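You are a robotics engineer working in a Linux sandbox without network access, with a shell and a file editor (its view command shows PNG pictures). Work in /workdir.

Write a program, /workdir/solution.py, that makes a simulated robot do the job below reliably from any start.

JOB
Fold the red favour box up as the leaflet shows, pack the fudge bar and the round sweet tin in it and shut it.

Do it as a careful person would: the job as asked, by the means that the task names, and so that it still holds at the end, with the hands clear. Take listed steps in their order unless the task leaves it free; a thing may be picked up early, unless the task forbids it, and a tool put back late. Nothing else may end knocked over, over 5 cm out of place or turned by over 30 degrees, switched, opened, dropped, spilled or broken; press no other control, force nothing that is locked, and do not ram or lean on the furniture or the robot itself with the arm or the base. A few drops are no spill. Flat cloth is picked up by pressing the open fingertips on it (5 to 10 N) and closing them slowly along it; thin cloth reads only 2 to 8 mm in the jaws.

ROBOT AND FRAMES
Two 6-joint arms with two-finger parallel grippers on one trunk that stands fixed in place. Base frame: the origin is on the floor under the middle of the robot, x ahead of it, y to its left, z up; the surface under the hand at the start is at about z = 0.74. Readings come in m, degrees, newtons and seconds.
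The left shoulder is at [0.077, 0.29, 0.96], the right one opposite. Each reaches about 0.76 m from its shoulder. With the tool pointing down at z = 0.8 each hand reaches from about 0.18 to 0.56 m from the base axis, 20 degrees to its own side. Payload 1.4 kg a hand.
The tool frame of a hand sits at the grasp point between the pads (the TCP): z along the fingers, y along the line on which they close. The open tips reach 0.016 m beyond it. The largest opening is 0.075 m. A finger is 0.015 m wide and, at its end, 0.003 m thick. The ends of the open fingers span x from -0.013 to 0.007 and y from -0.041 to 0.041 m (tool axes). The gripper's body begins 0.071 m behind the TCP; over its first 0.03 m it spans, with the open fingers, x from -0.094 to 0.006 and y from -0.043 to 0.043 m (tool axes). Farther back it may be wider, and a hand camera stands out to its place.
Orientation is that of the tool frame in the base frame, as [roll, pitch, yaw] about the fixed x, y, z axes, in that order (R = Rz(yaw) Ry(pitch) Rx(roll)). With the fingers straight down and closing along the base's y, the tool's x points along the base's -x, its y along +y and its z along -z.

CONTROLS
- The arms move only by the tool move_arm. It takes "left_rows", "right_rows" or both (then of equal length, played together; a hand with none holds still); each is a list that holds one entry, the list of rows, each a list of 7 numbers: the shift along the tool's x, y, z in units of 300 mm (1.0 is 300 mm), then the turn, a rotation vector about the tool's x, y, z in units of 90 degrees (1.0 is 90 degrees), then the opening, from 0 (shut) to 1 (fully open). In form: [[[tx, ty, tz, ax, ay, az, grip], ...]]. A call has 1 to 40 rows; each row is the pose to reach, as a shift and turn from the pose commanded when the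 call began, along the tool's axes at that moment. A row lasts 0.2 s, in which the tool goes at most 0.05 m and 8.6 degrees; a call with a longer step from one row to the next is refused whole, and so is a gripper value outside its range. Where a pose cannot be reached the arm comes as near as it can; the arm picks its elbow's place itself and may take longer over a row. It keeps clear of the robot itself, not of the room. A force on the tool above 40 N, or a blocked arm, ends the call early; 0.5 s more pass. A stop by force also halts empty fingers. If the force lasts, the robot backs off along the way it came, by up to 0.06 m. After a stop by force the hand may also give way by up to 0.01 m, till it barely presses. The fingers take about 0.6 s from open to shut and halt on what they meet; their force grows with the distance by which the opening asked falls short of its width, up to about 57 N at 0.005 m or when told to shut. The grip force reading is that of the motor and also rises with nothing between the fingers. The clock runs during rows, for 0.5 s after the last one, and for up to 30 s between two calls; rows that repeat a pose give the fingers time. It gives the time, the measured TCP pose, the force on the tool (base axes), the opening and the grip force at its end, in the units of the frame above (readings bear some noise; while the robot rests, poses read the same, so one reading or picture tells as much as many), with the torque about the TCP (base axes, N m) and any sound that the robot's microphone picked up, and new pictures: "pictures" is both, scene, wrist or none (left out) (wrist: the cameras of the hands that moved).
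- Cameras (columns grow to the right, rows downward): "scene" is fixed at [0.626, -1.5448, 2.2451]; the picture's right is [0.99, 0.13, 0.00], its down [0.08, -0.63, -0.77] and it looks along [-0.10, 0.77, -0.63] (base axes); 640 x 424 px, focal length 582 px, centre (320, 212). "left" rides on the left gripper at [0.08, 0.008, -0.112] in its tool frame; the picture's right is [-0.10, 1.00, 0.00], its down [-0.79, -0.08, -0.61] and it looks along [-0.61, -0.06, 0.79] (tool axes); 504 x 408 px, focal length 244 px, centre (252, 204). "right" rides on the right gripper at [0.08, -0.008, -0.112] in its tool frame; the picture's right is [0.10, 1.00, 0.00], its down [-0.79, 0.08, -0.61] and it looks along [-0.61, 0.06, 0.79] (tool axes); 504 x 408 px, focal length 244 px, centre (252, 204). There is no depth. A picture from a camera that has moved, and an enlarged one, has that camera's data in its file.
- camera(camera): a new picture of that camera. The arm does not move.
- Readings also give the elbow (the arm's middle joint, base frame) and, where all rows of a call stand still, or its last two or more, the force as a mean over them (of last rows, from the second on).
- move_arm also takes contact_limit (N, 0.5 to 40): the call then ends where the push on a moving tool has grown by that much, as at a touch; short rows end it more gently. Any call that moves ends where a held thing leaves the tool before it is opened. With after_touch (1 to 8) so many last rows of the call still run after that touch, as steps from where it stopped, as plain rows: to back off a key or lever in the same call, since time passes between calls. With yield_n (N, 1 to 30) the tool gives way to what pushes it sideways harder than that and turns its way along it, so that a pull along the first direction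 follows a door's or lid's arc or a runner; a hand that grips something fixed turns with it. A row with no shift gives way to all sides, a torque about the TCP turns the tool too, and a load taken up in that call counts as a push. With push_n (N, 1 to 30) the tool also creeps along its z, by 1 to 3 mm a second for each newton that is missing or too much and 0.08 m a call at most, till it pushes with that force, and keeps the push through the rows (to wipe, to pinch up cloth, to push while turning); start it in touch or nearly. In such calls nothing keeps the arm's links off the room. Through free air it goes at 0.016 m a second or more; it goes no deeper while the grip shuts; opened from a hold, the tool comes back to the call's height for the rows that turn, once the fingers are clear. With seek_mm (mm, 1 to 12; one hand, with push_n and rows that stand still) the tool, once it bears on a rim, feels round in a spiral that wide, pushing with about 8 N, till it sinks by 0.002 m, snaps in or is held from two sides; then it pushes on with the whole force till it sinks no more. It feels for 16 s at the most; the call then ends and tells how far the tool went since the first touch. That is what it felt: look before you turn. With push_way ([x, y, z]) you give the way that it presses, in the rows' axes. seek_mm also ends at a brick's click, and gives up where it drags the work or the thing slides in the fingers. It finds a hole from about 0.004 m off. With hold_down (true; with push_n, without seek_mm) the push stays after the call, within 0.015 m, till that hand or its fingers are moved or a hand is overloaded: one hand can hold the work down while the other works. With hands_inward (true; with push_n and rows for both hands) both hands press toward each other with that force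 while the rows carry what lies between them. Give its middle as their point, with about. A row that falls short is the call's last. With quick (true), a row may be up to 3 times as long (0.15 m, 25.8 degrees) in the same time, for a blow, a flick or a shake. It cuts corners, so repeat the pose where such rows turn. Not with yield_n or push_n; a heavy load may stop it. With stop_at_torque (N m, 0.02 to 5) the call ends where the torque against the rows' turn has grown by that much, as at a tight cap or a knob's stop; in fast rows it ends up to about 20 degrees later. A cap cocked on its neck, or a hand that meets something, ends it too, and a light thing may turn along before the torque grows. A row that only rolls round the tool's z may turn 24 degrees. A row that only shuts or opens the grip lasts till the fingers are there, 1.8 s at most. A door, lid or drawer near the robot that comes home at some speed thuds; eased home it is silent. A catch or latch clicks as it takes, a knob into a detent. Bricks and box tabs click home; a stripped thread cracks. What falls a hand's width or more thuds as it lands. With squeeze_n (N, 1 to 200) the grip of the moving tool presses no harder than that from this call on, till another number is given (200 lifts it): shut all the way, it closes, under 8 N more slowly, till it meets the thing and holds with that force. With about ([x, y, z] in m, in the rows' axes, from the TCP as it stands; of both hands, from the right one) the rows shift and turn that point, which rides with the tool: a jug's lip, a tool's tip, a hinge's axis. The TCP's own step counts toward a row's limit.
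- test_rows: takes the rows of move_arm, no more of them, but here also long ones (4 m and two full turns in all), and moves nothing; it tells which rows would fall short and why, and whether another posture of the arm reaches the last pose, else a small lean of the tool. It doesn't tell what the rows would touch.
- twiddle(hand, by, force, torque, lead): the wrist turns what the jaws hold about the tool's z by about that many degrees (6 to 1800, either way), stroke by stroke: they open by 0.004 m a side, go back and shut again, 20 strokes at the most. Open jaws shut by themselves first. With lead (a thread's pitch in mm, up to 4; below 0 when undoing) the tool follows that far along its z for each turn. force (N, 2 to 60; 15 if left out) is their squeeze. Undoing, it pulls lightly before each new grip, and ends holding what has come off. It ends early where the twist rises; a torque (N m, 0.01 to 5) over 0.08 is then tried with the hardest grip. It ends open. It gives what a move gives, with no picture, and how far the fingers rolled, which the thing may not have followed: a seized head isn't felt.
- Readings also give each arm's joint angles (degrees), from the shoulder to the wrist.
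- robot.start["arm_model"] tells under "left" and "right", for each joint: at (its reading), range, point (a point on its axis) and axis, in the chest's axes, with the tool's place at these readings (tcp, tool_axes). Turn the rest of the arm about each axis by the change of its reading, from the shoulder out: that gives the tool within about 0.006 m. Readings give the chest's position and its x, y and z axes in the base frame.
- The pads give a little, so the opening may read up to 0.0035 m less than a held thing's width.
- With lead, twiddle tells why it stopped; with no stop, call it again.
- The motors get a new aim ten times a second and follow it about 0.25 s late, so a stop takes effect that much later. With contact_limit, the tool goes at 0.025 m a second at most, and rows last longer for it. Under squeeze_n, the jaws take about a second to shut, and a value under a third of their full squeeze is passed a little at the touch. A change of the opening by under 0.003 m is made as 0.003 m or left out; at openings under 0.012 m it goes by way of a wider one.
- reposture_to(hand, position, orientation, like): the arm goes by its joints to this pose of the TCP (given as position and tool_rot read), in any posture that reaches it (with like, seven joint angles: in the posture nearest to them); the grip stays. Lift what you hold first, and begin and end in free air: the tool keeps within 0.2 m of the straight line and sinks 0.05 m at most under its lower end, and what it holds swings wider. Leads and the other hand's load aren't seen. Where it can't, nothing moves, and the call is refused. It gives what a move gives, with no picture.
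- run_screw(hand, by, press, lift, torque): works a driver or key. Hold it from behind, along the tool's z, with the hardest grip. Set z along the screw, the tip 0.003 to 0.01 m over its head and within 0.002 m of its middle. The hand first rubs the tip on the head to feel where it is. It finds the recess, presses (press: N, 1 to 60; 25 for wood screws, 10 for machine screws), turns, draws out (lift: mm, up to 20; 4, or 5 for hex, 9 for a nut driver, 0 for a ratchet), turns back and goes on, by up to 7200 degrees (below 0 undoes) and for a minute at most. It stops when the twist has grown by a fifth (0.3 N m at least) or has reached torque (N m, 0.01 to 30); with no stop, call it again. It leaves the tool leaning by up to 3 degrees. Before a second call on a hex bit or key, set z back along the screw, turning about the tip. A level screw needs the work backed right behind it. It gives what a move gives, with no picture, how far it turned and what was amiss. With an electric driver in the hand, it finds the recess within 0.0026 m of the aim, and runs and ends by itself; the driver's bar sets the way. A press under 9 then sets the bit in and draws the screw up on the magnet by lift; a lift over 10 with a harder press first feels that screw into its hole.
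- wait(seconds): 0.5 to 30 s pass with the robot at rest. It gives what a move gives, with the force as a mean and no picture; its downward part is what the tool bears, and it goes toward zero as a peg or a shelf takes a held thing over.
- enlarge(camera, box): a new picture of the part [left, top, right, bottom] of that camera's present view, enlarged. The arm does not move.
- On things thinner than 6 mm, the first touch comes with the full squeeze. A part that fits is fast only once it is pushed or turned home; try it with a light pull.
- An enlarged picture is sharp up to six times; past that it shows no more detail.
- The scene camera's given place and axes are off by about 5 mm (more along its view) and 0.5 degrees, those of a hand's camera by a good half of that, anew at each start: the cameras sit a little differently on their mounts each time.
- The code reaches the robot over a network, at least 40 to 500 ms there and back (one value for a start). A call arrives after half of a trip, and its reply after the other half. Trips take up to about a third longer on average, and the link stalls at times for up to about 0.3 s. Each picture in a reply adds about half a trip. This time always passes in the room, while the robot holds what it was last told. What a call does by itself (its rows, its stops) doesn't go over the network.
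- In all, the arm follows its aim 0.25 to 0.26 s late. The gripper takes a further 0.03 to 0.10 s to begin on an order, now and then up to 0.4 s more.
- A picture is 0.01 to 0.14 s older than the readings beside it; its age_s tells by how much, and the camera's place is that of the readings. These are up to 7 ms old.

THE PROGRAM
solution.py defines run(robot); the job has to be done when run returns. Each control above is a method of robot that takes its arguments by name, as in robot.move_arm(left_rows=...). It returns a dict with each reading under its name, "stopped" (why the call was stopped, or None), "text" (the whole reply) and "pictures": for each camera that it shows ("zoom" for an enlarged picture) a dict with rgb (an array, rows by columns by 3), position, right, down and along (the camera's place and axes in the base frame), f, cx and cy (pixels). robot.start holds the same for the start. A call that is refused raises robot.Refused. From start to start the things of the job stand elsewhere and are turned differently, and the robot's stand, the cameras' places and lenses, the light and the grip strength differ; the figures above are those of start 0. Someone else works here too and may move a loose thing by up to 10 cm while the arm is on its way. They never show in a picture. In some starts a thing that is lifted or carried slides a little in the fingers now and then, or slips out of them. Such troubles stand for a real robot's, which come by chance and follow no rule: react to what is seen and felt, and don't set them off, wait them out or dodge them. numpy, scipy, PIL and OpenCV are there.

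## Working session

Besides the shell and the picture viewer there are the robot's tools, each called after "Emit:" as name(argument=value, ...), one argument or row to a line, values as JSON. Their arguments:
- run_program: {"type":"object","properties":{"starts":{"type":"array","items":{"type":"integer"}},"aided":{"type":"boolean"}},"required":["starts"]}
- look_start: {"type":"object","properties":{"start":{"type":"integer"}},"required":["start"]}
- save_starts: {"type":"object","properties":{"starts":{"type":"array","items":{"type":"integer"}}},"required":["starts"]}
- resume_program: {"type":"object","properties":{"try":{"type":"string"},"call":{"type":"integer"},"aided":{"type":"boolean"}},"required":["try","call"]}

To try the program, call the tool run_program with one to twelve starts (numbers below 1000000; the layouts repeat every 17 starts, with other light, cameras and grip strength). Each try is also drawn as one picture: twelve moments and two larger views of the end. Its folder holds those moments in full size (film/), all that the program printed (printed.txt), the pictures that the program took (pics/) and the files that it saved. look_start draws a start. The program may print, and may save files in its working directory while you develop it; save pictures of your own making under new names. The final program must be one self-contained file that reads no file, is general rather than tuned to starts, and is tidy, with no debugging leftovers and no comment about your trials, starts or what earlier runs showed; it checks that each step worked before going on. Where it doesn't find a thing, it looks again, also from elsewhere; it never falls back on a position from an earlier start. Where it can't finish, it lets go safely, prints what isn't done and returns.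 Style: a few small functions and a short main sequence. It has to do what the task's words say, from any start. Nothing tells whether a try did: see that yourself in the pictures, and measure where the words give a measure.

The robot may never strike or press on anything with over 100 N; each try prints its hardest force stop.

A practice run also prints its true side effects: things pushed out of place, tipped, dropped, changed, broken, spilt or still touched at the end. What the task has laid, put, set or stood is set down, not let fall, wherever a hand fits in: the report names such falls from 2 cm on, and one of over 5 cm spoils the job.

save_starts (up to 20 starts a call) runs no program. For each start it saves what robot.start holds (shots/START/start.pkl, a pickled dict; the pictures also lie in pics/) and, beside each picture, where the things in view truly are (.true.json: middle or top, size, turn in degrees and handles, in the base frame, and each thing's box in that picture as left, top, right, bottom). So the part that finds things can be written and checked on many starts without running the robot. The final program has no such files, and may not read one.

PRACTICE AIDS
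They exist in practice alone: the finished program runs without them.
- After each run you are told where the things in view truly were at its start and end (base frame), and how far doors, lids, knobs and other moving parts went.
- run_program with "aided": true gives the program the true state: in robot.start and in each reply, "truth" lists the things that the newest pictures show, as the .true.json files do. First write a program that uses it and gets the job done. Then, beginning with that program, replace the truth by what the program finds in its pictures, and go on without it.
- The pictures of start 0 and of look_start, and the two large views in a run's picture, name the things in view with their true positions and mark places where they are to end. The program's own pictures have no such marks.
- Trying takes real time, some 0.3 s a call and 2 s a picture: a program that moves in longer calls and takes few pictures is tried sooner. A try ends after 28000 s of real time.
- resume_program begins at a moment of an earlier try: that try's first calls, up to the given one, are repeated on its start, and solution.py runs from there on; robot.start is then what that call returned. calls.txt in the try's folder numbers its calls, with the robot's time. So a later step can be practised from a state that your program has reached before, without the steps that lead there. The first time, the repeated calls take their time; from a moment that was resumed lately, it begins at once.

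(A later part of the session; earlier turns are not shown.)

View /workdir/pics/z.png

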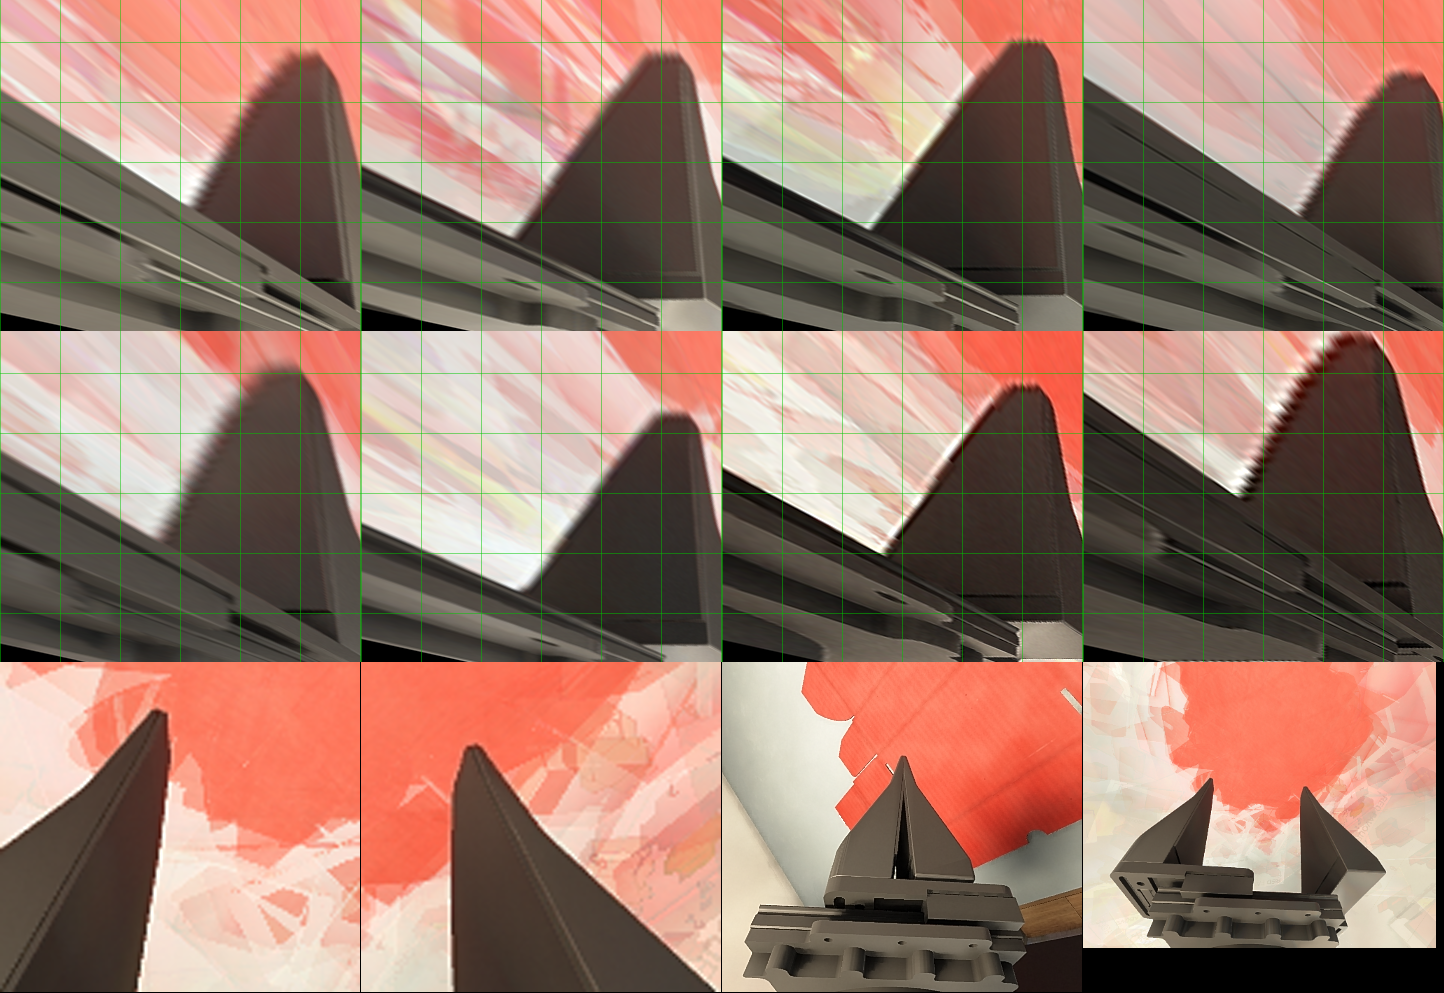

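```bash
mkdir -p /workdir/dev/src; cd /workdir/dev/src; cat > a_geom.py <<'E'
"""Fold the red favour box as its leaflet shows, pack the fudge and the tin, and shut it.

Lengths are in metres and angles in degrees. Poses are 4 x 4 matrices. The box frame lies in the
middle of the floor panel, with x to the box's right, y toward the lid and z up.
"""
from collections import namedtuple

import cv2
import numpy as np
from numpy.linalg import inv, norm
from scipy import ndimage
from scipy.spatial.transform import Rotation

TABLE = 0.74
CARD = 0.0028
TIP = 0.016
JAWS = 0.075
X, Y, Z = np.eye(3)


class Failed(Exception):
    """A step did not work."""


# ---------------------------------------------------------------- poses

def sin(angle):
    return np.sin(np.radians(angle))


def cos(angle):
    return np.cos(np.radians(angle))


def unit(v):
    return v / (norm(v, axis=-1, keepdims=True) + 1e-12)


def pose(place=(0, 0, 0), turn=(0, 0, 0)):
    """The pose with this place and this rotation vector."""
    T = np.eye(4)
    T[:3, :3] = cv2.Rodrigues(np.radians(turn))[0]
    T[:3, 3] = place
    return T


def turn_of(T):
    return Rotation.from_matrix(T[:3, :3]).as_rotvec(degrees=True)


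def apply(T, points):
    return np.asarray(points) @ T[:3, :3].T + T[:3, 3]


def blend(A, B, share):
    T = A @ pose(turn=share * turn_of(inv(A) @ B))
    T[:3, 3] += share * (B - A)[:3, 3]
    return T


def hand_at(place, along, camera, point=(0, 0, TIP)):
    """The tool pose that has `point` at `place`, the fingers `along` and the camera on that side."""
    z = unit(np.array(along, float))
    y = unit(np.cross(z, camera))
    T = np.eye(4)
    T[:3, :3] = np.stack([np.cross(y, z), y, z], 1)
    T[:3, 3] = place - T[:3, :3] @ point
    return T


# ---------------------------------------------------------------- the arms' geometry

LINKS = [((0, 0, 0), Z), ((0.02, 0, 0), Y), ((0, 0, 0.264), Y), ((-0.06, 0, 0.245), Y),
         ((0, 0, 0.074), X), ((0, 0, 0), Z)]
WRIST = np.array([-0.044, 0, -0.1663])
MASSES = np.array([0, 1.47, 0.98, 0.47, 0.4, 0.7])
CENTRES = np.array([(0, 0, 0), (0, 0, 0.132), (-0.054, 0, 0.122), (0.05, 0, 0.06), (0, 0, 0), (0, 0, 0.07)])
LOWEST = np.array([-140, -85, 20, -87, -87, -117])
HIGHEST = np.array([140, 115, 173, 87, 87, 117])
FOOT = {"left": np.array([0.06, 0.3, 0.96]), "right": np.array([0.06, -0.3, 0.96])}


def link_poses(hand, joints):
    """The poses of the six joints and of the tool."""
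    poses = [pose(FOOT[hand])]
    for (shift, axis), angle in zip(LINKS, joints):
        poses.append(poses[-1] @ pose(shift, axis * angle))
    return np.array(poses[1:] + [poses[-1] @ pose(-WRIST)])


def joint_torques(links, point, force):
    """What a force on this point does about each joint."""
    axes = np.array([T[:3, :3] @ axis for T, (_, axis) in zip(links, LINKS)])
    return (np.cross(point - links[:6, :3, 3], force) * axes).sum(-1)


def joints_for(hand, T):
    """The joint angles that put the tool at T; out of reach the arm is left stretched."""
    wrist = apply(T, WRIST) - FOOT[hand]
    swing = np.degrees(np.arctan2(wrist[1], wrist[0]))
    pitch, lean, roll = Rotation.from_matrix((pose(turn=-swing * Z) @ T)[:3, :3]).as_euler("YXZ", degrees=True)
    pitch = (pitch + 30) % 360 - 30
    out, up = np.hypot(*wrist[:2]) - 0.02 - 0.074 * sin(pitch), wrist[2] - 0.074 * cos(pitch)
    upper, fore = 0.264, np.hypot(0.06, 0.245)
    bend = np.degrees(np.arccos(np.clip((out**2 + up**2 - upper**2 - fore**2) / (2 * upper * fore), -1, 1)))
    shoulder = np.degrees(np.arctan2(out, up) - np.arctan2(fore * sin(bend), upper + fore * cos(bend)))
    elbow = bend + np.degrees(np.arctan2(0.06, 0.245))
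    return np.array([swing, shoulder, elbow, pitch - shoulder - elbow, lean, roll])


def true_tool(hand, joints, errors):
    """Where the tool is at these motor angles, given the errors of foot, joints, sag and tool."""
    links = link_poses(hand, joints)
    centres = np.array([apply(T, centre) for T, centre in zip(links, CENTRES)])
    load = MASSES @ np.tril(joint_torques(links, centres[:, None], -9.81 * Z))
    tool = link_poses(hand, joints + errors[6:12] + errors[12:18] * load)[-1]
    return pose(FOOT[hand] + errors[:3], errors[3:6]) @ pose(-FOOT[hand]) @ tool @ pose(errors[18:21], errors[21:24])


# ---------------------------------------------------------------- the box's geometry

Panel = namedtuple("Panel", "parent hinge outline")


def cut_panel(parent, at, outward, outline):
    """A panel of the flat blank (mm). Its hinge frame has x along the crease and y out over the panel."""
    y = np.array([*outward, 0.0])
    hinge = pose(np.array([*at, 0]) / 1000)
    hinge[:3, :2] = np.stack([np.cross(y, Z), y], 1)
    corners = cv2.convexHull(np.float32(outline))[:, 0] / 1000
    return Panel(parent, hinge, np.c_[corners, np.zeros(len(corners))])


def cut_blank():
    def across(*half):
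        return [(side * x, y) for x, y in half for side in (1, -1)]

    panels = {
        "floor": cut_panel(None, (0, 0), (0, 1), across((108.2, -66.5), (108.2, 66.5))),
        "front wall": cut_panel("floor", (0, -66.5), (0, -1), across((106.3, -66.5), (106.3, -131.4))),
        "back wall": cut_panel("floor", (0, 66.5), (0, 1), across((106.3, 66.5), (106.3, 131.4))),
        "lid": cut_panel("back wall", (0, 131.4), (0, 1), across((97.3, 131.4), (97.3, 260.7))),
        "tuck flap": cut_panel("lid", (0, 260.7), (0, 1), across(
            (92.5, 260.7), (92.5, 298), (89.6, 309), (81.5, 317), (70.5, 320))),
    }
    ear = [(105, 70), (163.5, 70), (167.4, 74), (167.4, 113), (142.6, 126.7), (105, 129.2)]
    wing = [(97, 134.5), (107, 136.2), (115, 140), (124, 146.6), (136, 160.2), (153, 188.6), (153, 235), (97, 254.6)]
    for side, sign in (("right", 1), ("left", -1)):
        for name, parent, at, outline in (
                ("front ear", "front wall", (105, -66.5), [(x, -y) for x, y in ear]),
                ("back ear", "back wall", (105, 66.5), ear),
                ("outer wall", "floor", (108.2, 0), [(108.2, 68), (173.3, 68), (173.3, -68), (108.2, -68)]),
                ("wall top", f"{side} outer wall", (173.3, 0), [(173.3, 63.7), (180.2, 63.7), (180.2, -63.7), (173.3, -63.7)]),
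                ("inner wall", f"{side} wall top", (180.2, 0), [(180.2, 63.7), (243.5, 60.6), (243.5, -60.6), (180.2, -63.7)]),
                ("lid wing", "lid", (97, 131.4), wing)):
            panels[f"{side} {name}"] = cut_panel(parent, (sign * at[0], at[1]), (sign, 0), np.array(outline) * (sign, 1))
    return panels


PANELS = cut_blank()
CREASES = list(PANELS)[1:]


def panel_poses(floor, angles):
    """For each panel, the pose that carries it from the flat blank to where it is."""
    poses = {"floor": floor}
    for name, angle in zip(CREASES, angles):
        parent, hinge, _ = PANELS[name]
        poses[name] = poses[parent] @ pose(hinge[:3, 3], angle * hinge[:3, 0]) @ pose(-hinge[:3, 3])
    return poses


E
cd ..; python3 cal2.py 2>&1 | grep -A2 -E "^jtg" | head -24
python3 - <<'E'
import pickle,numpy as np
exec(open('/workdir/dev/src/a_geom.py').read())
np.set_printoptions(precision=2,suppress=True)
B,out=pickle.load(open('/workdir/runs/011_start7/cal.pkl','rb'))
A=np.vstack([np.hstack([o['meas'][:3,:3],np.eye(3)]) for o in out[:13]]);y=np.concatenate([o['pic']['position']-o['meas'][:3,3] for o in out[:13]])
x=np.linalg.lstsq(A,y,rcond=None)[0];print(x*1000,(y-A@x).std()*1000)
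for o in out[:4]:
    q=joints_for('left',o['meas']);print(q,o['q'],(link_poses('left',q)[-1]-o['meas'])[:3,3]*1000)
E
```

```text
jtg 7 24 [1.04 0.83 1.19] [0.1  0.13 0.16]
    j [-0.47  1.06 -0.62  1.47 -0.87 -1.3 ] t [ 0.15 -1.27  4.41] [ 0.04 -0.07 -0.98] g [-0.07 -0.11  0.35 -0.49]
    j [-0.23 -0.34  0.5   0.41  1.35  2.53] t [-4.41  2.32  1.76] [ 0.25 -0.12  1.95] g [0.02 0.12 0.29 0.61]
jtg 14 26 [1.7  1.28 1.55] [0.19 0.23 0.15]
    j [-0.63 -3.03  4.52 -5.57 -0.62 -0.24] t [-0.87  1.51 -3.46] [-0.12 -0.21 -0.62] g [ 0.13 -0.11  0.56  0.25]
    j [-1.88  1.72 -2.09  2.1  -1.78 -1.61] t [ 1.83 -1.48 -4.77] [ 0.07 -0.01 -1.24] g [-0.02  0.22  0.27  1.28]
jtg 11 24 [1.05 1.12 0.83] [0.15 0.16 0.17]
    j [-0.38  1.3  -2.86  2.42 -0.95  0.8 ] t [-1.9  -0.07  4.38] [0.35 0.06 0.82] g [-0.06  0.27  0.39 -0.29]
    j [-0.78 -0.34  0.58  0.41 -0.51  0.97] t [-2.83  2.27  3.35] [-0.02  0.22  0.4 ] g [0.06 0.02 0.35 1.09]
jtgb 7 24 [0.57 0.55 0.54] [0.08 0.07 0.09]
jtgb 14 26 [0.4  0.56 0.51] [0.12 0.11 0.11]
jtgb 11 24 [0.48 0.66 0.38] [0.11 0.1  0.13]
7 left [0.14 0.18 0.37 0.58 0.72 0.48] [-0.16 -0.51 -0.17 -0.84 -0.76 -0.82]
7 right [0.08 0.47 0.28 0.74 0.87 0.73] [-0.08 -0.31 -0.48 -0.55 -0.76 -0.72]
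[  80.02    7.9  -111.37   -0.53    0.44    0.59] 0.09534434633248419
[16.78 35.91 85.88 73.55 29.75 50.88] [-16.8, 35.9, 0.0, 85.9, 73.5, 60.2, -50.9] [-0. -0.  0.]
[ 9.37 35.15 94.92 58.28 12.2  18.86] [-9.4, 35.2, 0.0, 94.9, 58.2, 77.8, -18.9] [0. 0. 0.]
[ 15.65  10.6  109.52  62.     7.67 -11.54] [-15.7, 10.6, 0.0, 109.5, 62.0, 82.3, 11.5] [ 0. -0.  0.]
[ 18.82   9.02 111.17  62.9   26.92  82.71] [-18.8, 9.0, 0.0, 111.2, 62.9, 63.0, -82.8] [-0.  0.  0.]
```

```bash
cd /workdir/dev/src; cat > b_vision.py <<'E'
# ---------------------------------------------------------------- seeing the box

Shot = namedtuple("Shot", "hand joints width rgb focal centre")
FLOOR, ANGLES, JITTER = slice(0, 6), slice(6, 22), slice(22, 28)
ERRORS = {"left": slice(28, 58), "right": slice(58, 88)}
ERROR_SPREAD = np.r_[[0.004] * 3, [0.7] * 3, [2.2] * 6, 0.001, 0.15, 0.2, 0.5, 0.8, 0.001,
                     [0.003] * 3, [0.3] * 3, [0.0025] * 3, [0.35] * 3]
JITTER_SPREAD = np.r_[[0.0006] * 3, [0.13] * 3]
FINGER_OUTLINE = np.array([(4, 20, -45), (4, 9, -22), (3, 3.0, 12), (0, 2.5, 16), (-1, 0.3, 16),
                           (-14, 0, 6), (-45, 0.8, -38)]) / 1000


def dots_along(corners, spacing):
    """Evenly spaced points on a polyline, and its direction at each."""
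    dots = [(a + (b - a) * (i + 0.5) / n, unit(b - a)) for a, b in zip(corners, corners[1:])
            for n in [max(1, round(norm(b - a) / spacing))] for i in range(n)]
    return np.array(dots).transpose(1, 0, 2)


def rim_of(name):
    """Points round a panel, the way out at each, and whether it is a cut edge rather than a crease."""
    outline = PANELS[name].outline
    points, along = dots_along(np.r_[outline, outline[:1]], 0.008)
    out = np.cross(along, Z)
    joined = [other for other in PANELS if name == PANELS[other].parent or other == PANELS[name].parent]
    return points, out, ~np.any([covers(other, points + 0.001 * out) for other in joined], 0)


def covers(name, points):
    outline = PANELS[name].outline
    out = np.cross(np.roll(outline, -1, 0) - outline, Z)
    return (points @ out.T < (outline * out).sum(1)).all(1)


RIMS = {name: rim_of(name) for name in PANELS}
RIM_PANEL = np.concatenate([[name] * len(rim[0]) for name, rim in RIMS.items()])
RIM_CUT = np.concatenate([rim[2] for rim in RIMS.values()])


def redness(rgb):
    r, g, b = np.moveaxis(rgb.astype(np.float32), -1, 0)
    return (r - g - np.maximum(g - b, 0)) / (r + g + 20)


def project(shot, points):
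    return points[..., :2] / np.maximum(points[..., 2:], 0.005) * shot.focal + shot.centre


def rays_at(shot, pixels):
    return np.concatenate([(pixels - shot.centre) / shot.focal, np.ones_like(pixels[..., :1])], -1)


def sample(image, pixels):
    """The image's values at a two-dimensional array of pixels; NaN outside it."""
    return cv2.remap(np.float32(image), np.float32(pixels), None, cv2.INTER_LINEAR, borderValue=(np.nan,) * 3)


def depth_of_box(poses, rays):
    """How far along each ray the box lies, for panel poses in the camera's frame."""
    depth = np.full(len(rays), np.inf)
    for name, T in poses.items():
        far = T[:3, 3] @ T[:3, 2] / (rays @ T[:3, 2] + 1e-12)
        hit = (far > 0) & (far < depth) & covers(name, apply(inv(T), rays * far[:, None]))
        depth[hit] = far[hit]
    return depth


def edge_offsets(strength, steps):
    """Where each row of edge strengths peaks, and whether it has a clear peak."""
    strength = np.nan_to_num(strength).clip(0)
    peak = (strength * (1 - 0.5 * abs(steps) / abs(steps).max())).argmax(1)
    weight = strength**2 * (abs(np.arange(len(steps)) - peak[:, None]) <= 3)
    return weight @ steps / (weight.sum(1) + 1e-9), weight.max(1) > 6**2


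class Tracker:
    """A Kalman filter for the box's pose, its crease angles and the errors of both arms and their cameras.

    It is fed with the edges of the box and of the fingers in the hand cameras' pictures.
    """

    def __init__(self, mounts):
        self.mounts = mounts
        self.state = np.zeros(88)
        self.state[2] = TABLE + CARD / 2
        spread = np.r_[0.02, 0.02, 0.0002, 0.05, 0.05, 4, [0.1] * 16, JITTER_SPREAD, ERROR_SPREAD, ERROR_SPREAD]
        self.doubt = np.diag(spread**2)

    def box(self, state=None):
        x = self.state if state is None else state
        return pose(x[:3], x[5] * Z) @ pose(turn=(x[3], x[4], 0))

    def angle(self, crease):
        return self.state[ANGLES][CREASES.index(crease)]

    def tool(self, hand, joints):
        return true_tool(hand, joints, self.state[ERRORS[hand]])

    def reset(self, index, spread, value=None):
        """Forget what was known of these entries of the state."""
        index = np.arange(len(self.state))[index]
        self.doubt[index] = self.doubt[:, index] = 0
        self.doubt[index, index] = np.square(spread)
        if value is not None:
            self.state[index] = value

    def camera(self, shot, state):
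        errors, jitter = state[ERRORS[shot.hand]], state[JITTER]
        tool = true_tool(shot.hand, shot.joints, errors) @ pose(jitter[:3], jitter[3:])
        return tool, self.mounts[shot.hand] @ pose(errors[24:27], errors[27:])

    def panels_seen(self, shot, state):
        tool, mount = self.camera(shot, state)
        return panel_poses(inv(tool @ mount) @ self.box(state), state[ANGLES]), mount

    def edges(self, shot, state):
        """Points on the rims of the visible faces and of the fingers, and their directions (camera frame)."""
        poses, mount = self.panels_seen(shot, state)
        points, along = [], []
        for name, T in poses.items():
            face = -np.sign(T[:3, 3] @ T[:3, 2])
            points.append(apply(T, RIMS[name][0] + face * CARD / 2 * Z))
            along.append(face * RIMS[name][1] @ np.array([T[:3, 1], -T[:3, 0], T[:3, 2]]))
        dots, ways = dots_along(FINGER_OUTLINE, 0.005)
        for side in (1, -1):
            points.append(apply(inv(mount), (dots + shot.width / 2 * Y) * (1, side, 1)))
            along.append(side * ways * (1, side, 1) @ mount[:3, :3])
        return np.concatenate(points), np.concatenate(along), poses

    def match(self, shot, state, reach):
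        """Look within `reach` pixels of each expected edge point for the real edge."""
        points, along, poses = self.edges(shot, state)
        pixels = project(shot, points)
        out = unit(project(shot, points + 0.001 * along) - pixels) @ np.array([[0, 1], [-1, 0]])
        n = len(RIM_PANEL)
        through = np.array([poses[name][:3, 2] for name in RIM_PANEL])
        through *= np.sign((through * points[:n]).sum(1, keepdims=True)) * CARD
        cut_width = ((project(shot, points[:n] + through) - pixels[:n]) * out[:n]).sum(1)
        behind = depth_of_box(poses, rays_at(shot, pixels[:n] + (5 + cut_width.clip(0))[:, None] * out[:n]))
        hidden = np.minimum(depth_of_box(poses, rays_at(shot, pixels[:n] - out[:n])), behind) < points[:n, 2] - 0.008
        inside = (abs(pixels / shot.centre - 1) < 0.98).all(1) & (points[:, 2] > 0.04)
        due = inside & np.r_[~hidden & (np.isinf(behind) | RIM_CUT & (cut_width > 1.2)),
                             np.full(len(points) - n, shot.width > 0.07)]
        steps = np.arange(-reach - 6, reach + 6.1, 0.5)
        rgb = sample(shot.rgb, pixels[:, None] + steps[:, None] * out[:, None])
        red, level, chroma = redness(rgb), rgb[..., 0], rgb[..., 0] - rgb[..., 1]

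        def at(values, shift):
            return values[:, 12 + shift:values.shape[1] - 12 + shift]

        leaves_card = (at(red, -4) > 0.2) & (at(level, 12) > 0.5 * at(level, -4))
        leaves_card[:n] &= np.where(np.isinf(behind)[:, None], at(red, 12)[:n] < 0.12, at(red, 12)[:n] > 0.2)
        leaves_finger = (at(red, -5) < 0.2) & (at(level, 4) > 1.6 * at(level, -4))
        strength = np.r_[((at(chroma, -1) - at(chroma, 1)) * leaves_card)[:n],
                         ((at(level, 1) - at(level, -1)) * leaves_finger)[n:]]
        offset, clear = edge_offsets(strength, steps[12:-12])
        return due, due & clear, offset, out

    def slopes(self, shot, state):
        """How the edge points' pixels change with each entry of the state."""
        base = project(shot, self.edges(shot, state)[0])
        slopes = np.zeros((*base.shape, len(state)))
        for i in np.r_[:JITTER.stop, ERRORS[shot.hand]]:
            slopes[..., i] = (project(shot, self.edges(shot, state + 1e-5 * np.eye(len(state))[i])[0]) - base) / 1e-5
        return slopes

    def fit(self, shot, guess):
        """The state near `guess` that fits the picture, its covariance, and the edge points due and confirmed."""
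        state, prior = guess, inv(self.doubt)
        for reach in (40, 25, 14, 8, 5, 3, 3):
            due, seen, offset, out = self.match(shot, state, reach)
            J = np.einsum("ni,nij->nj", out, self.slopes(shot, state))[seen]
            step = np.zeros(len(state))
            for _ in range(4):
                weight = 1 / ((reach / 4)**2 + 3 * (offset[seen] - J @ step)**2)
                doubt = inv(prior + J.T * weight @ J)
                step = doubt @ (J.T @ (weight * offset[seen]) + prior @ (guess - state))
            state = state + step
        return state, doubt, due, seen & (abs(offset) < 1.5)


E
cd ..; cat > t1.py <<'E'
import pickle,time,sys
from util import *
exec(open('src/a_geom.py').read());exec(open('src/b_vision.py').read())
np.set_printoptions(precision=1,suppress=True,linewidth=200)
def camT(p):
    T=pose(p['position']);T[:3,:3]=Rotation.from_matrix(np.stack([p['right'],p['down'],p['along']],1)).as_matrix();return T
def mk(h,T,p,w=.075): return Shot(h,joints_for(h,T),w,p['rgb'],p['f'],np.array([p['cx'],p['cy']])-.5)
def draw(t,shot,x,due,ok):
    im=shot.rgb.copy()
    for q,o in zip(project(shot,t.edges(shot,x)[0])[due],ok[due]): cv2.circle(im,tuple(q.round().astype(int).tolist()),1,(0,255,0) if o else (0,0,255),-1)
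    return im
if __name__=='__main__':
  ims=[]
  for s in (7,14,11):
    B,out=pickle.load(open(f'/workdir/runs/011_start{s}/cal.pkl','rb'))
    t=Tracker({o['h']:inv(o['meas'])@camT(o['pic']) for o in out});t.state[:2]=B[:2,3]+[.01,-.01];t.state[5]=turn_of(B)[2]+2
    L=[]
    for k,o in enumerate(out):
        if k%14==13: continue
        shot=mk(o['h'],o['meas'],o['pic']);t.reset(JITTER,JITTER_SPREAD,0);t0=time.time();T0=inv(t.box())@t.camera(shot,t.state)[0]
        t.state,t.doubt,due,ok=t.fit(shot,t.state);T1=inv(t.box())@t.camera(shot,t.state)[0]
        L.append(f"{ok.sum()*100//due.sum()}%/{norm((T1-T0)[:3,3])*1000:.1f}")
        if k in(0,14,20):ims.append(draw(t,shot,t.state,due,ok))
    print(s,*L,round(time.time()-t0,2));print((t.state[:2]-B[:2,3])*1000,t.state[5]-turn_of(B)[2])
    for h in ERRORS: print(t.state[ERRORS[h]]/ERROR_SPREAD)
  montage(ims,3,'/workdir/pics/z.png')
E
python3 t1.py
```

```text
7 87%/10.6 64%/0.6 88%/1.6 78%/1.6 55%/4.8 72%/1.5 26%/0.8 88%/0.8 58%/0.8 90%/1.1 70%/0.7 54%/1.0 47%/0.6 65%/11.2 83%/9.0 78%/2.2 89%/1.3 85%/1.5 65%/2.5 78%/0.7 73%/1.4 65%/0.9 67%/0.7 65%/0.7 63%/1.2 96%/0.9 0.55
[-4.8  2.8] 0.2602151157088457
[ 0.1  0.3 -0.  -0.  -0.6  0.   0.   0.1  0.1  0.4 -0.4 -1.1  0.  -0.1  0.3  0.9  0.2  0.   0.6 -0.1  1.1  0.  -0.4 -0.1  0.1  1.   0.5 -0.4 -0.3  0.9]
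[-0.  -0.4 -0.6 -0.5 -1.5 -0.   0.2  0.2 -0.3  0.4  0.3  2.3  0.  -0.   0.9  0.3  0.2  0.   0.7 -0.2  0.9  0.1  0.2  0.3 -0.   2.2  0.8 -0.3 -0.6 -0.3]
14 89%/17.7 76%/4.0 90%/1.5 95%/2.0 88%/0.6 81%/1.4 92%/0.5 85%/1.1 68%/0.4 81%/1.4 93%/1.0 66%/1.6 96%/0.8 84%/31.6 87%/3.2 93%/1.8 84%/1.9 72%/0.8 78%/1.2 81%/2.5 79%/0.4 84%/0.9 81%/1.5 88%/0.7 67%/0.8 83%/1.1 0.54
[ 9.  -8.4] -1.8531054879700832
[-0.6  0.3 -0.1 -0.2 -0.8 -0.3 -0.8  0.1 -0.1 -1.5 -0.3 -0.6  0.   0.1 -0.   0.9  0.8  0.   0.8  0.   0.8 -0.  -0.4 -0.1  0.9 -0.1  1.2 -0.1 -0.1  0.9]
[ 0.6 -0.3 -0.7 -0.6 -1.9 -0.5 -1.   0.6 -0.1  1.  -1.3 -0.7  0.   0.   0.   0.4  1.3  0.   0.7 -0.2  0.8  0.2  0.2 -0.1 -1.3  1.6 -2.6 -0.8  0.6 -1. ]
11 93%/14.6 69%/7.7 88%/1.3 95%/4.2 89%/1.0 68%/0.9 90%/1.3 75%/1.2 93%/0.7 85%/0.9 61%/0.2 74%/0.4 78%/0.5 73%/14.1 83%/4.3 93%/1.0 78%/2.0 67%/1.3 76%/1.0 80%/0.5 85%/1.2 81%/1.9 89%/0.2 81%/0.6 91%/0.7 79%/1.0 0.52
[-6.3  2.4] -0.08010074389110855
[ 0.2  0.3 -0.7 -0.  -0.6 -0.1 -0.1 -0.  -0.2  0.9 -0.4  0.6  0.   0.2  0.4  0.9  0.5  0.   0.7  0.1  1.1  0.3 -0.1  0.1 -0.2  1.9  0.3 -0.2 -0.7  0.6]
[-0.  -0.4 -0.7 -0.4 -1.   0.1 -0.1  0.1  0.2  0.5 -0.4  1.1  0.   0.  -0.1  0.4  0.9  0.   0.8 -0.1  0.8  0.1  0.3  0.2 -0.3  1.4  1.5 -0.1  0.7 -0.7]
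```

View /workdir/pics/z.png

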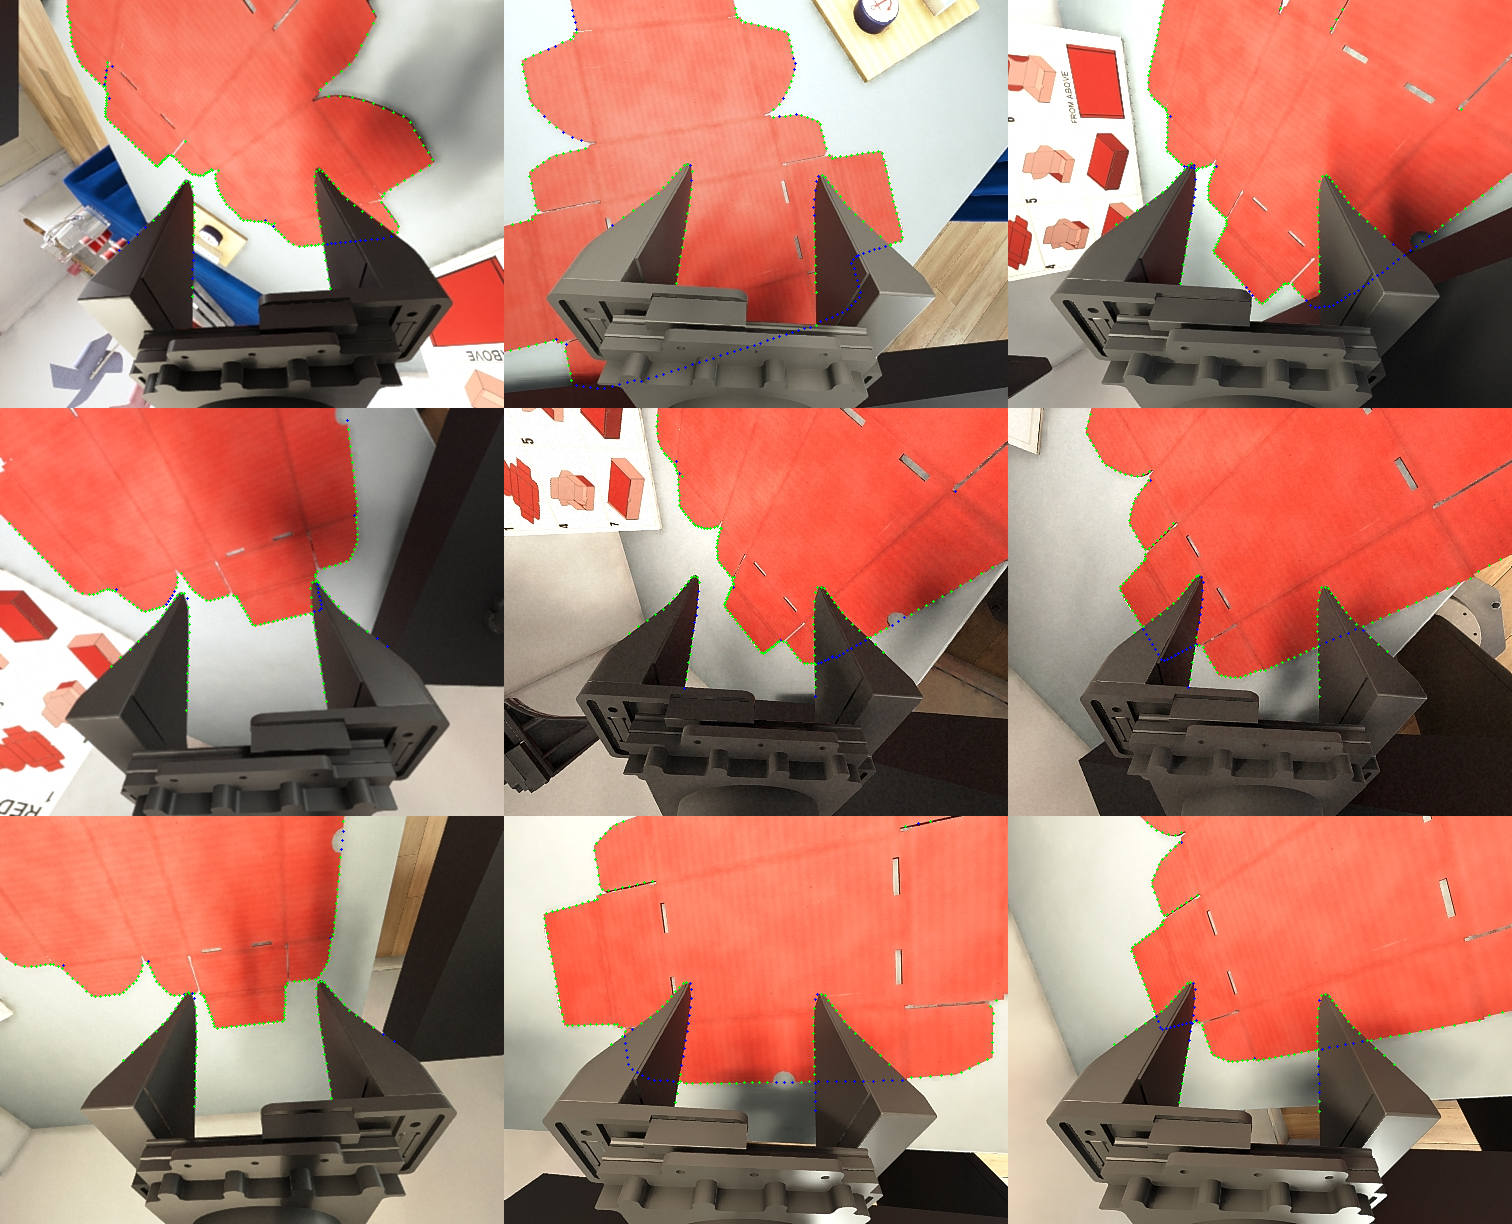

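```bash
cd /workdir/dev; python3 - <<'E'
import re
s=open('src/a_geom.py').read()
s=s.replace(" @ tool @ pose(errors[18:21], errors[21:24])"," @ tool").replace("errors of foot, joints, sag and tool","errors of its foot, its joints and their sag")
open('src/a_geom.py','w').write(s)
s=open('src/b_vision.py').read()
s=s.replace('slice(28, 58), "right": slice(58, 88)','slice(28, 52), "right": slice(52, 76)').replace("np.zeros(88)","np.zeros(76)").replace("errors[24:27], errors[27:]","errors[18:21], errors[21:]")
s=s.replace(""" 0.001,
                     [0.003] * 3, [0.3] * 3, [0.0025]""",""" 0.001, [0.0025]""")
open('src/b_vision.py','w').write(s)
E
cat > t2.py <<'E'
import t1
from t1 import *
t1.FINGER_OUTLINE[:]=np.array([(6,20,-43),(6,9,-20),(6,3,13),(4,2.5,16),(3,.3,16),(-12,0,8),(-43,.8,-35)])/1000
F0=t1.FINGER_OUTLINE.copy()
NN=[max(1, round(norm(b - a) / .005)) for a,b in zip(F0,F0[1:])]
t1.dots_along=lambda c,s:np.array([(a + (b - a) * (i + 0.5) / n, unit(b - a)) for a, b,n in zip(c, c[1:],NN) for i in range(n)]).transpose(1, 0, 2)
for it in range(2):
  H=np.eye(21)/.002**2;g=H@(F0-t1.FINGER_OUTLINE).ravel()
  for k in(11,14):H[k,k]+=1e9;g[k]+=1e9*(F0-t1.FINGER_OUTLINE).ravel()[k]
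  for s in (7,14,11):
    B,out=pickle.load(open(f'/workdir/runs/011_start{s}/cal.pkl','rb'))
    t=Tracker({o['h']:inv(o['meas'])@camT(o['pic']) for o in out});t.state[:2]=B[:2,3];t.state[5]=turn_of(B)[2];t.reset([0,1,5],[.0005,.0005,.3])
    P0=t.doubt.copy();x0=t.state.copy();S=[]
    for k,o in enumerate(out):
        if k%14==13: continue
        shot=mk(o['h'],o['meas'],o['pic']);t.reset(JITTER,JITTER_SPREAD,0)
        t.state,t.doubt,due,ok=t.fit(shot,t.state);S.append((shot,t.state.copy()))
    A=np.zeros((97,97));b=np.zeros(97);A[:76,:76]=inv(P0)
    for shot,x in S:
        due,seen,off,o=t.match(shot,x,3);J=np.einsum('ni,nij->nj',o,t.slopes(shot,x));u=project(shot,t.edges(shot,x)[0]);Jf=[]
        for k in range(21):
            t1.FINGER_OUTLINE.flat[k]+=1e-6;Jf.append(((project(shot,t.edges(shot,x)[0])-u)*o).sum(1)/1e-6);t1.FINGER_OUTLINE.flat[k]-=1e-6
        w=seen/(.3+3*off**2);r=off+J@(x-x0);J=np.c_[J,np.array(Jf).T];Jj=J[:,JITTER].copy();J[:,JITTER]=0
        M=inv(Jj.T*w@Jj+np.diag(JITTER_SPREAD**-2.));C=J.T*w@Jj
        A+=J.T*w@J-C@M@C.T;b+=J.T@(w*r)-C@M@(Jj.T@(w*r))
    K=A[76:,:76]@inv(A[:76,:76]);H+=A[76:,76:]-K@A[:76,76:];g+=b[76:]-K@b[:76]
    x=np.linalg.solve(A[:76,:76],b[:76])
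    if it:
        for h in ERRORS: print(x[ERRORS[h]]*np.r_[[1000]*3,[1]*15,[1000]*3,[1]*3])
  t1.FINGER_OUTLINE+=np.linalg.solve(H,g).reshape(7,3);print((t1.FINGER_OUTLINE*1000).round(1).tolist())
E
python3 t2.py
```

```text
[[7.0, 19.1, -43.4], [5.8, 8.6, -15.9], [6.5, 2.3, 12.4], [4.7, 2.7, 16.0], [3.6, 0.2, 16.0], [-11.3, -0.2, 7.9], [-45.1, 1.4, -33.5]]
[ 6.  -0.4 -1.5  0.  -0.4 -0.  -0.3 -0.   0.2  0.9 -0.8 -2.5  0.  -0.   0.1  0.4 -0.1  0.  -0.1 -0.9  1.9 -0.2 -0.   0.3]
[ 0.8 -2.6 -2.1 -0.3 -0.9 -0.  -0.   0.4 -0.7  0.8  0.6  4.9  0.  -0.   0.2  0.2  0.3  0.   0.4  2.2  3.1 -0.  -0.3 -0.1]
[-14.1   1.2   0.1  -0.1  -0.5  -0.   -0.3   0.   -0.1  -3.4  -0.6  -1.2   0.    0.    0.    0.4   0.8   0.    1.8  -3.9   4.   -0.1   0.1   0.2]
[ 5.5 -0.7 -1.3 -0.4 -1.2 -0.2 -0.9  1.6 -0.1  2.1 -2.7 -2.1  0.  -0.  -0.   0.2  1.2  0.  -2.7  0.9 -5.6 -0.2  0.  -0.2]
[ 7.  -0.6 -3.4 -0.  -0.4 -0.  -0.3 -0.  -0.4  2.  -0.8  1.3  0.   0.   0.1  0.4  0.2  0.  -0.3  1.2  1.6 -0.  -0.4  0.2]
[ 4.1 -2.6 -2.8 -0.3 -0.7  0.1 -0.4  0.2  0.5  1.  -0.9  2.2  0.   0.  -0.   0.2  0.8  0.  -0.   0.4  4.6  0.1  0.1 -0.1]
[[7.1, 19.0, -43.3], [6.6, 7.5, -14.9], [6.2, 2.4, 13.3], [4.8, 2.3, 16.0], [3.6, 0.2, 16.0], [-11.1, -0.2, 7.8], [-45.3, 1.5, -33.1]]
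```

```bash
cd /workdir/dev; sed -i 's/ERROR_SPREAD = np.r_\[.*/ERROR_SPREAD = np.r_[0.01, 0.01, 0.005, [0.5] * 3, [0.8] * 3, [2.5] * 3, 0.001, 0.05, 0.1, 0.4, 0.6, 0.001, [0.003] * 3, [0.3] * 3]/' src/b_vision.py; python3 t2.py
```

```text
[[6.9, 19.1, -43.4], [5.8, 8.6, -16.0], [6.5, 2.3, 12.4], [4.5, 2.7, 16.0], [3.5, 0.2, 16.0], [-11.4, -0.1, 7.9], [-45.2, 1.5, -33.4]]
[ 6.1 -0.8 -1.7  0.  -0.3 -0.1 -0.2 -0.1  0.2  0.9 -0.8 -2.4  0.  -0.   0.1  0.4 -0.1  0.  -0.1 -0.8  1.8 -0.2 -0.1  0.3]
[ 1.8 -2.9 -2.8 -0.4 -0.9 -0.   0.   0.2 -0.3  0.9  0.7  4.9  0.   0.   0.1  0.2  0.2  0.   0.3  2.3  3.   0.  -0.3 -0.1]
[-15.2  -0.5   0.1  -0.1  -0.5  -0.   -0.    0.1  -0.1  -3.4  -0.6  -1.2   0.    0.    0.    0.4   0.5   0.    1.8  -3.8   3.9  -0.1   0.1   0.2]
[ 8.8 -2.  -2.3 -0.5 -1.1 -0.3 -0.5  1.   0.   2.2 -2.7 -2.1  0.   0.  -0.   0.2  1.   0.  -2.6  1.1 -5.7 -0.1  0.  -0.2]
[ 7.  -1.7 -3.7 -0.  -0.3 -0.  -0.1 -0.2 -0.2  2.  -0.8  1.3  0.   0.   0.   0.4  0.1  0.  -0.4  1.3  1.5 -0.  -0.3  0.2]
[ 6.3 -3.7 -3.  -0.3 -0.6  0.  -0.1  0.1  0.4  1.1 -0.9  2.2  0.   0.  -0.   0.2  0.6  0.  -0.   0.5  4.5  0.1  0.1 -0.1]
[[7.0, 19.0, -43.3], [6.5, 7.5, -14.9], [6.1, 2.4, 13.3], [4.7, 2.2, 16.0], [3.6, 0.2, 16.0], [-11.1, -0.2, 7.8], [-45.3, 1.6, -33.1]]
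```

```bash
cd /workdir/dev; python3 - <<'E'
import re
s=open('src/b_vision.py').read()
s=re.sub(r"FINGER_OUTLINE = .*?/ 1000","""FINGER_OUTLINE = np.array([(7, 19, -43.3), (6.5, 7.5, -14.9), (6.1, 2.4, 13.3), (4.7, 2.2, 16), (3.6, 0.2, 16),
                           (-11.1, -0.1, 7.8), (-45.3, 1.6, -33.1)]) / 1000""",s,flags=re.S,count=1)
s=re.sub(r"ERROR_SPREAD = .*","ERROR_SPREAD = np.r_[0.01, 0.005, 0.004, 0.4, 0.7, 0.3, [0.4] * 3, [2.5] * 3,\n                     0.001, 0.05, 0.1, 0.4, 0.6, 0.001, [0.003] * 3, [0.25] * 3]",s)
open('src/b_vision.py','w').write(s)
E
cat > src/c_motion.py <<'E'
# ---------------------------------------------------------------- moving the arms

STIFFNESS = np.array([400, 400, 400, 22, 15, 15])
SLACK = np.array([0.05, 0.25, 0.2, 0.5, 0.55, 0.5])
BEAM = np.array([(-0.2, -0.49, 0.82), (0.15, 0.49, 0.93)])
NO_FORCE = np.zeros(3)


def hull_balls():
    """Balls that cover an arm: the link of each, its centre, its radius and how it moves with the jaws."""
    rods = [(1, (0, 0, 150), (0, 0, 264), 42, 0), (2, (-60, 0, 40), (-60, 0, 245), 38, 0),
            (3, (-45, 0, 10), (-60, 0, 74), 34, 0), (4, (0, 0, -10), (0, 0, 55), 33, 0),
            (6, (0, 0, -112), (60, 0, -112), 13, 0), (6, (85, -4, -120), (85, 4, -120), 26, 0)]
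    rods += [(6, (x, -29, -86), (x, 29, -86), 15, 0) for x in (-8, -44, -80)]
    rods += [(6, (6 - r, side * r, z), (x + r, side * r, z), r, side) for side in (1, -1)
             for z, x, r in ((13, -7, 2), (0, -17, 3), (-15, -30, 4), (-32, -45, 7), (-55, -90, 11))]
    balls = [(link, *centre, radius, side) for link, a, b, radius, side in rods
             for centre in np.linspace(a, b, 2 + int(norm(np.subtract(a, b)) / max(1.4 * radius, 16)))]
    balls = np.array(balls)
    return balls[:, 0].astype(int), balls[:, 1:4] / 1000, balls[:, 4] / 1000, balls[:, 5]


BALL_LINK, BALL_CENTRE, BALL_RADIUS, BALL_SIDE = hull_balls()


def hull(hand, joints, width):
    links = link_poses(hand, joints)[BALL_LINK]
    return np.einsum("nij,nj->ni", links[:, :3, :3], BALL_CENTRE + np.outer(BALL_SIDE * width / 2, Y)) + links[:, :3, 3]


def gap_to_panel(name, T, balls):
    points, outline = apply(inv(T), balls), PANELS[name].outline
    out = unit(np.cross(np.roll(outline, -1, 0) - outline, Z))
    beside = (points @ out.T - (outline * out).sum(1)).max(1).clip(0)
    return (np.hypot(beside, points[:, 2]) - BALL_RADIUS).min() - CARD / 2


class Arm:
    """One arm. It takes true tool poses and allows for its errors, its joints' friction and their softness."""

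    def __init__(self, rig, hand):
        self.rig, self.hand = rig, hand
        self.jaws = self.width
        self.restart(self.reading())

    def restart(self, command):
        self.command, self.aim = command, joints_for(self.hand, command)
        self.slack, self.preload = np.zeros(6), np.zeros(6)

    def reading(self):
        readings = self.rig.readings
        turn = Rotation.from_euler("xyz", readings[self.hand + "_tool_rot"], degrees=True)
        return pose(readings[self.hand + "_position"], turn.as_rotvec(degrees=True))

    @property
    def width(self):
        return self.rig.readings[self.hand + "_gripper_width"]

    @property
    def joints(self):
        return joints_for(self.hand, self.reading())

    @property
    def tool(self):
        return self.rig.tracker.tool(self.hand, self.joints)

    @property
    def goal(self):
        return self.rig.tracker.tool(self.hand, self.aim)

    def solve(self, T):
        """The motor angles at which the tool is truly at T."""
        joints = joints_for(self.hand, T)
        for _ in range(4):
            offset = inv(self.rig.tracker.tool(self.hand, joints)) @ link_poses(self.hand, joints)[-1]
            joints = joints_for(self.hand, T @ offset)
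        return joints

    def move(self, poses, force=NO_FORCE, jaws=None, point=(0, 0, TIP), pace=0.02, **options):
        """Go through the poses in straight lines, leaning on `point` of the tool with `force`.

        Force, jaws and point are given once or for each pose.
        """
        n = len(poses)
        rows, before = [], self.goal
        for T, push, width, at in zip(poses, np.broadcast_to(force, (n, 3)),
                                      np.broadcast_to(self.jaws if jaws is None else jaws, n), np.broadcast_to(point, (n, 3))):
            preload = np.degrees(joint_torques(link_poses(self.hand, self.solve(T)), apply(T, at), push) / STIFFNESS)
            way = max(norm((T - before)[:3, 3]), 0.004 * norm(turn_of(inv(before) @ T)))
            for share in np.linspace(0, 1, 2 + int(way / pace))[1:]:
                rows.append((self.solve(blend(before, T, share)), self.preload + share * (preload - self.preload),
                             self.jaws + share * (width - self.jaws)))
            before, self.preload, self.jaws = T, preload, width
        self.follow(rows, **options)

    def trim(self):
        """Make up for what the joints fell short of their aim."""
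        miss = self.aim - self.joints
        self.preload = self.preload + miss
        self.slack = np.clip(self.slack + 2 * miss, -SLACK, SLACK)
        self.follow([(self.aim, self.preload, self.jaws)])

    def follow(self, rows, **options):
        """Run rows of joint angles, joint preload and jaw width."""
        steps = [(self.command, 0)]
        for joints, preload, width in rows:
            self.slack, self.aim = np.clip(self.slack + 4 * (joints - self.aim), -SLACK, SLACK), joints
            A, B = steps[-1][0], link_poses(self.hand, np.clip(joints + self.slack + preload, LOWEST, HIGHEST))[-1]
            parts = 1 + int(max(norm((B - A)[:3, 3]) / 0.048, norm(turn_of(inv(A) @ B)) / 8.3))
            steps += [(blend(A, B, (i + 1) / parts), width) for i in range(parts)]
        for first in range(1, len(steps), 40):
            batch = steps[first:first + 40]
            rows = [np.r_[D[:3, 3] / 0.3, turn_of(D) / 90, np.clip(width / JAWS, 0, 1)].tolist()
                    for T, width in batch for D in [inv(self.command) @ T]]
            reply = self.rig.call("move_arm", **{self.hand + "_rows": [rows]}, **options)
            self.command = batch[-1][0]
            if reply["stopped"] or "approached as far" in reply["text"]:
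                self.restart(self.reading())
                raise Failed(f"the {self.hand} hand was stopped on its way")

    def shift(self, by, **options):
        self.move([pose(by) @ self.goal], **options)

    def gap(self, joints, width, panels, others):
        """The least distance from this arm to the box, the other arm, the table and the robot's beam."""
        balls = hull(self.hand, joints_for(self.hand, self.rig.tracker.tool(self.hand, joints)), width)
        return min(min(gap_to_panel(name, T, balls) for name, T in panels.items()),
                   (norm(balls[:, None] - others, axis=2) - BALL_RADIUS[:, None] - BALL_RADIUS).min() - 0.005,
                   (norm(balls - balls.clip(*BEAM), axis=1) - BALL_RADIUS).min(),
                   (balls[:, 2] - BALL_RADIUS).min() - TABLE - 0.025)

    def route(self, end, width):
        """A short way through free air to these joint angles, as a list of joint angles."""
        other = self.rig.other(self)
        scene = width, self.rig.panels(), hull(other.hand, other.joints, other.width)
        rng = np.random.default_rng(0)

        def line(a, b):
            sweep = norm(hull(self.hand, a, 0) - hull(self.hand, a + 0.01 * (b - a), 0), axis=1).max() * 100
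            return list(np.linspace(a, b, 2 + int(max(sweep / 0.025, abs(b - a).max() / 8)))[1:])

        def near(joints):
            shift = rng.normal((0, 0, 0.08), 0.06)
            return np.clip(joints_for(self.hand, pose(shift) @ link_poses(self.hand, joints)[-1]), LOWEST, HIGHEST)

        ends = [(joints, self.gap(joints, *scene) - 0.002) for joints in (self.aim, end)]
        ways = [[]] + [[near(self.aim + rng.random(6) * (end - self.aim))] for _ in range(100)]
        ways += [[near(self.aim), near(end)] for _ in range(100)]
        ways = [sum((line(a, b) for a, b in zip([self.aim, *way], [*way, end])), []) for way in ways]
        for way in sorted(ways, key=len):
            if all(self.gap(joints, *scene) > min(0.02, *(gap + 0.001 * abs(joints - at).max() for at, gap in ends))
                   for joints in way[2::5] + way):
                return way
        raise Failed(f"there is no free way for the {self.hand} hand")

    def travel(self, T, jaws=JAWS):
        """Go to T through free air."""
        end = self.solve(T)
        if (end < LOWEST).any() or (end > HIGHEST).any():
            raise Failed(f"the {self.hand} hand cannot reach its place")
        way = self.route(end, max(jaws, self.jaws))
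        self.jaws, self.preload = jaws, np.zeros(6)
        self.follow([(joints, self.preload, jaws) for joints in way])

    def synchronise(self):
        """Tell the robot the present pose outright, so that rows count from a known command."""
        T = self.reading()
        self.rig.call("reposture_to", hand=self.hand, position=T[:3, 3].tolist(),
                      orientation=list(self.rig.readings[self.hand + "_tool_rot"]))
        self.restart(T)

    def shoot(self):
        picture = self.rig.call("camera", camera=self.hand)["pictures"][self.hand]
        return Shot(self.hand, self.joints, self.width, picture["rgb"], picture["f"], centre_of(picture))


def centre_of(picture):
    return np.array([picture["cx"], picture["cy"]]) - 0.5


def camera_of(picture):
    axes = Rotation.from_matrix(np.stack([picture["right"], picture["down"], picture["along"]], 1))
    return pose(picture["position"], axes.as_rotvec(degrees=True))


class Rig:
    """The robot with its two arms and what it knows of the box."""

    def __init__(self, robot):
        self.robot, self.readings = robot, dict(robot.start)
        self.left, self.right = self.arms = Arm(self, "left"), Arm(self, "right")
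        self.tracker = Tracker({arm.hand: inv(arm.reading()) @ camera_of(robot.start["pictures"][arm.hand])
                                for arm in self.arms})

    def call(self, control, **arguments):
        reply = getattr(self.robot, control)(**arguments)
        self.readings.update(reply)
        return reply

    def other(self, arm):
        return self.right if arm is self.left else self.left

    def panels(self):
        return panel_poses(self.tracker.box(), self.tracker.state[ANGLES])

    @property
    def box(self):
        return self.tracker.box()

    def hinge(self, crease):
        """The crease's frame: x along it, y over the unfolded panel, z the way that it folds."""
        return self.panels()[PANELS[crease].parent] @ PANELS[crease].hinge


E
sed -n 1,200p /workdir/runs/010_start9/calls.txt | tail -3; ls /workdir/runs/019_start16 /workdir/runs/019_start16/film | head -30; grep -n "open(" e2.py e3.py e4.py | head
```

```text
24 27.3 s move_arm
25 28.4 s move_arm
26 29.5 s move_arm
/workdir/runs/019_start16:
calls.txt
dat.txt
film
film.png
log.txt
pics
printed.txt
solution.py
z0.png
z1.png

/workdir/runs/019_start16/film:
00_0s.png
01_6s.png
02_13s.png
03_13s.png
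04_19s.png
05_24s.png
06_32s.png
07_38s.png
08_44s.png
09_44s.png
10_52s.png
11_52s.png
```

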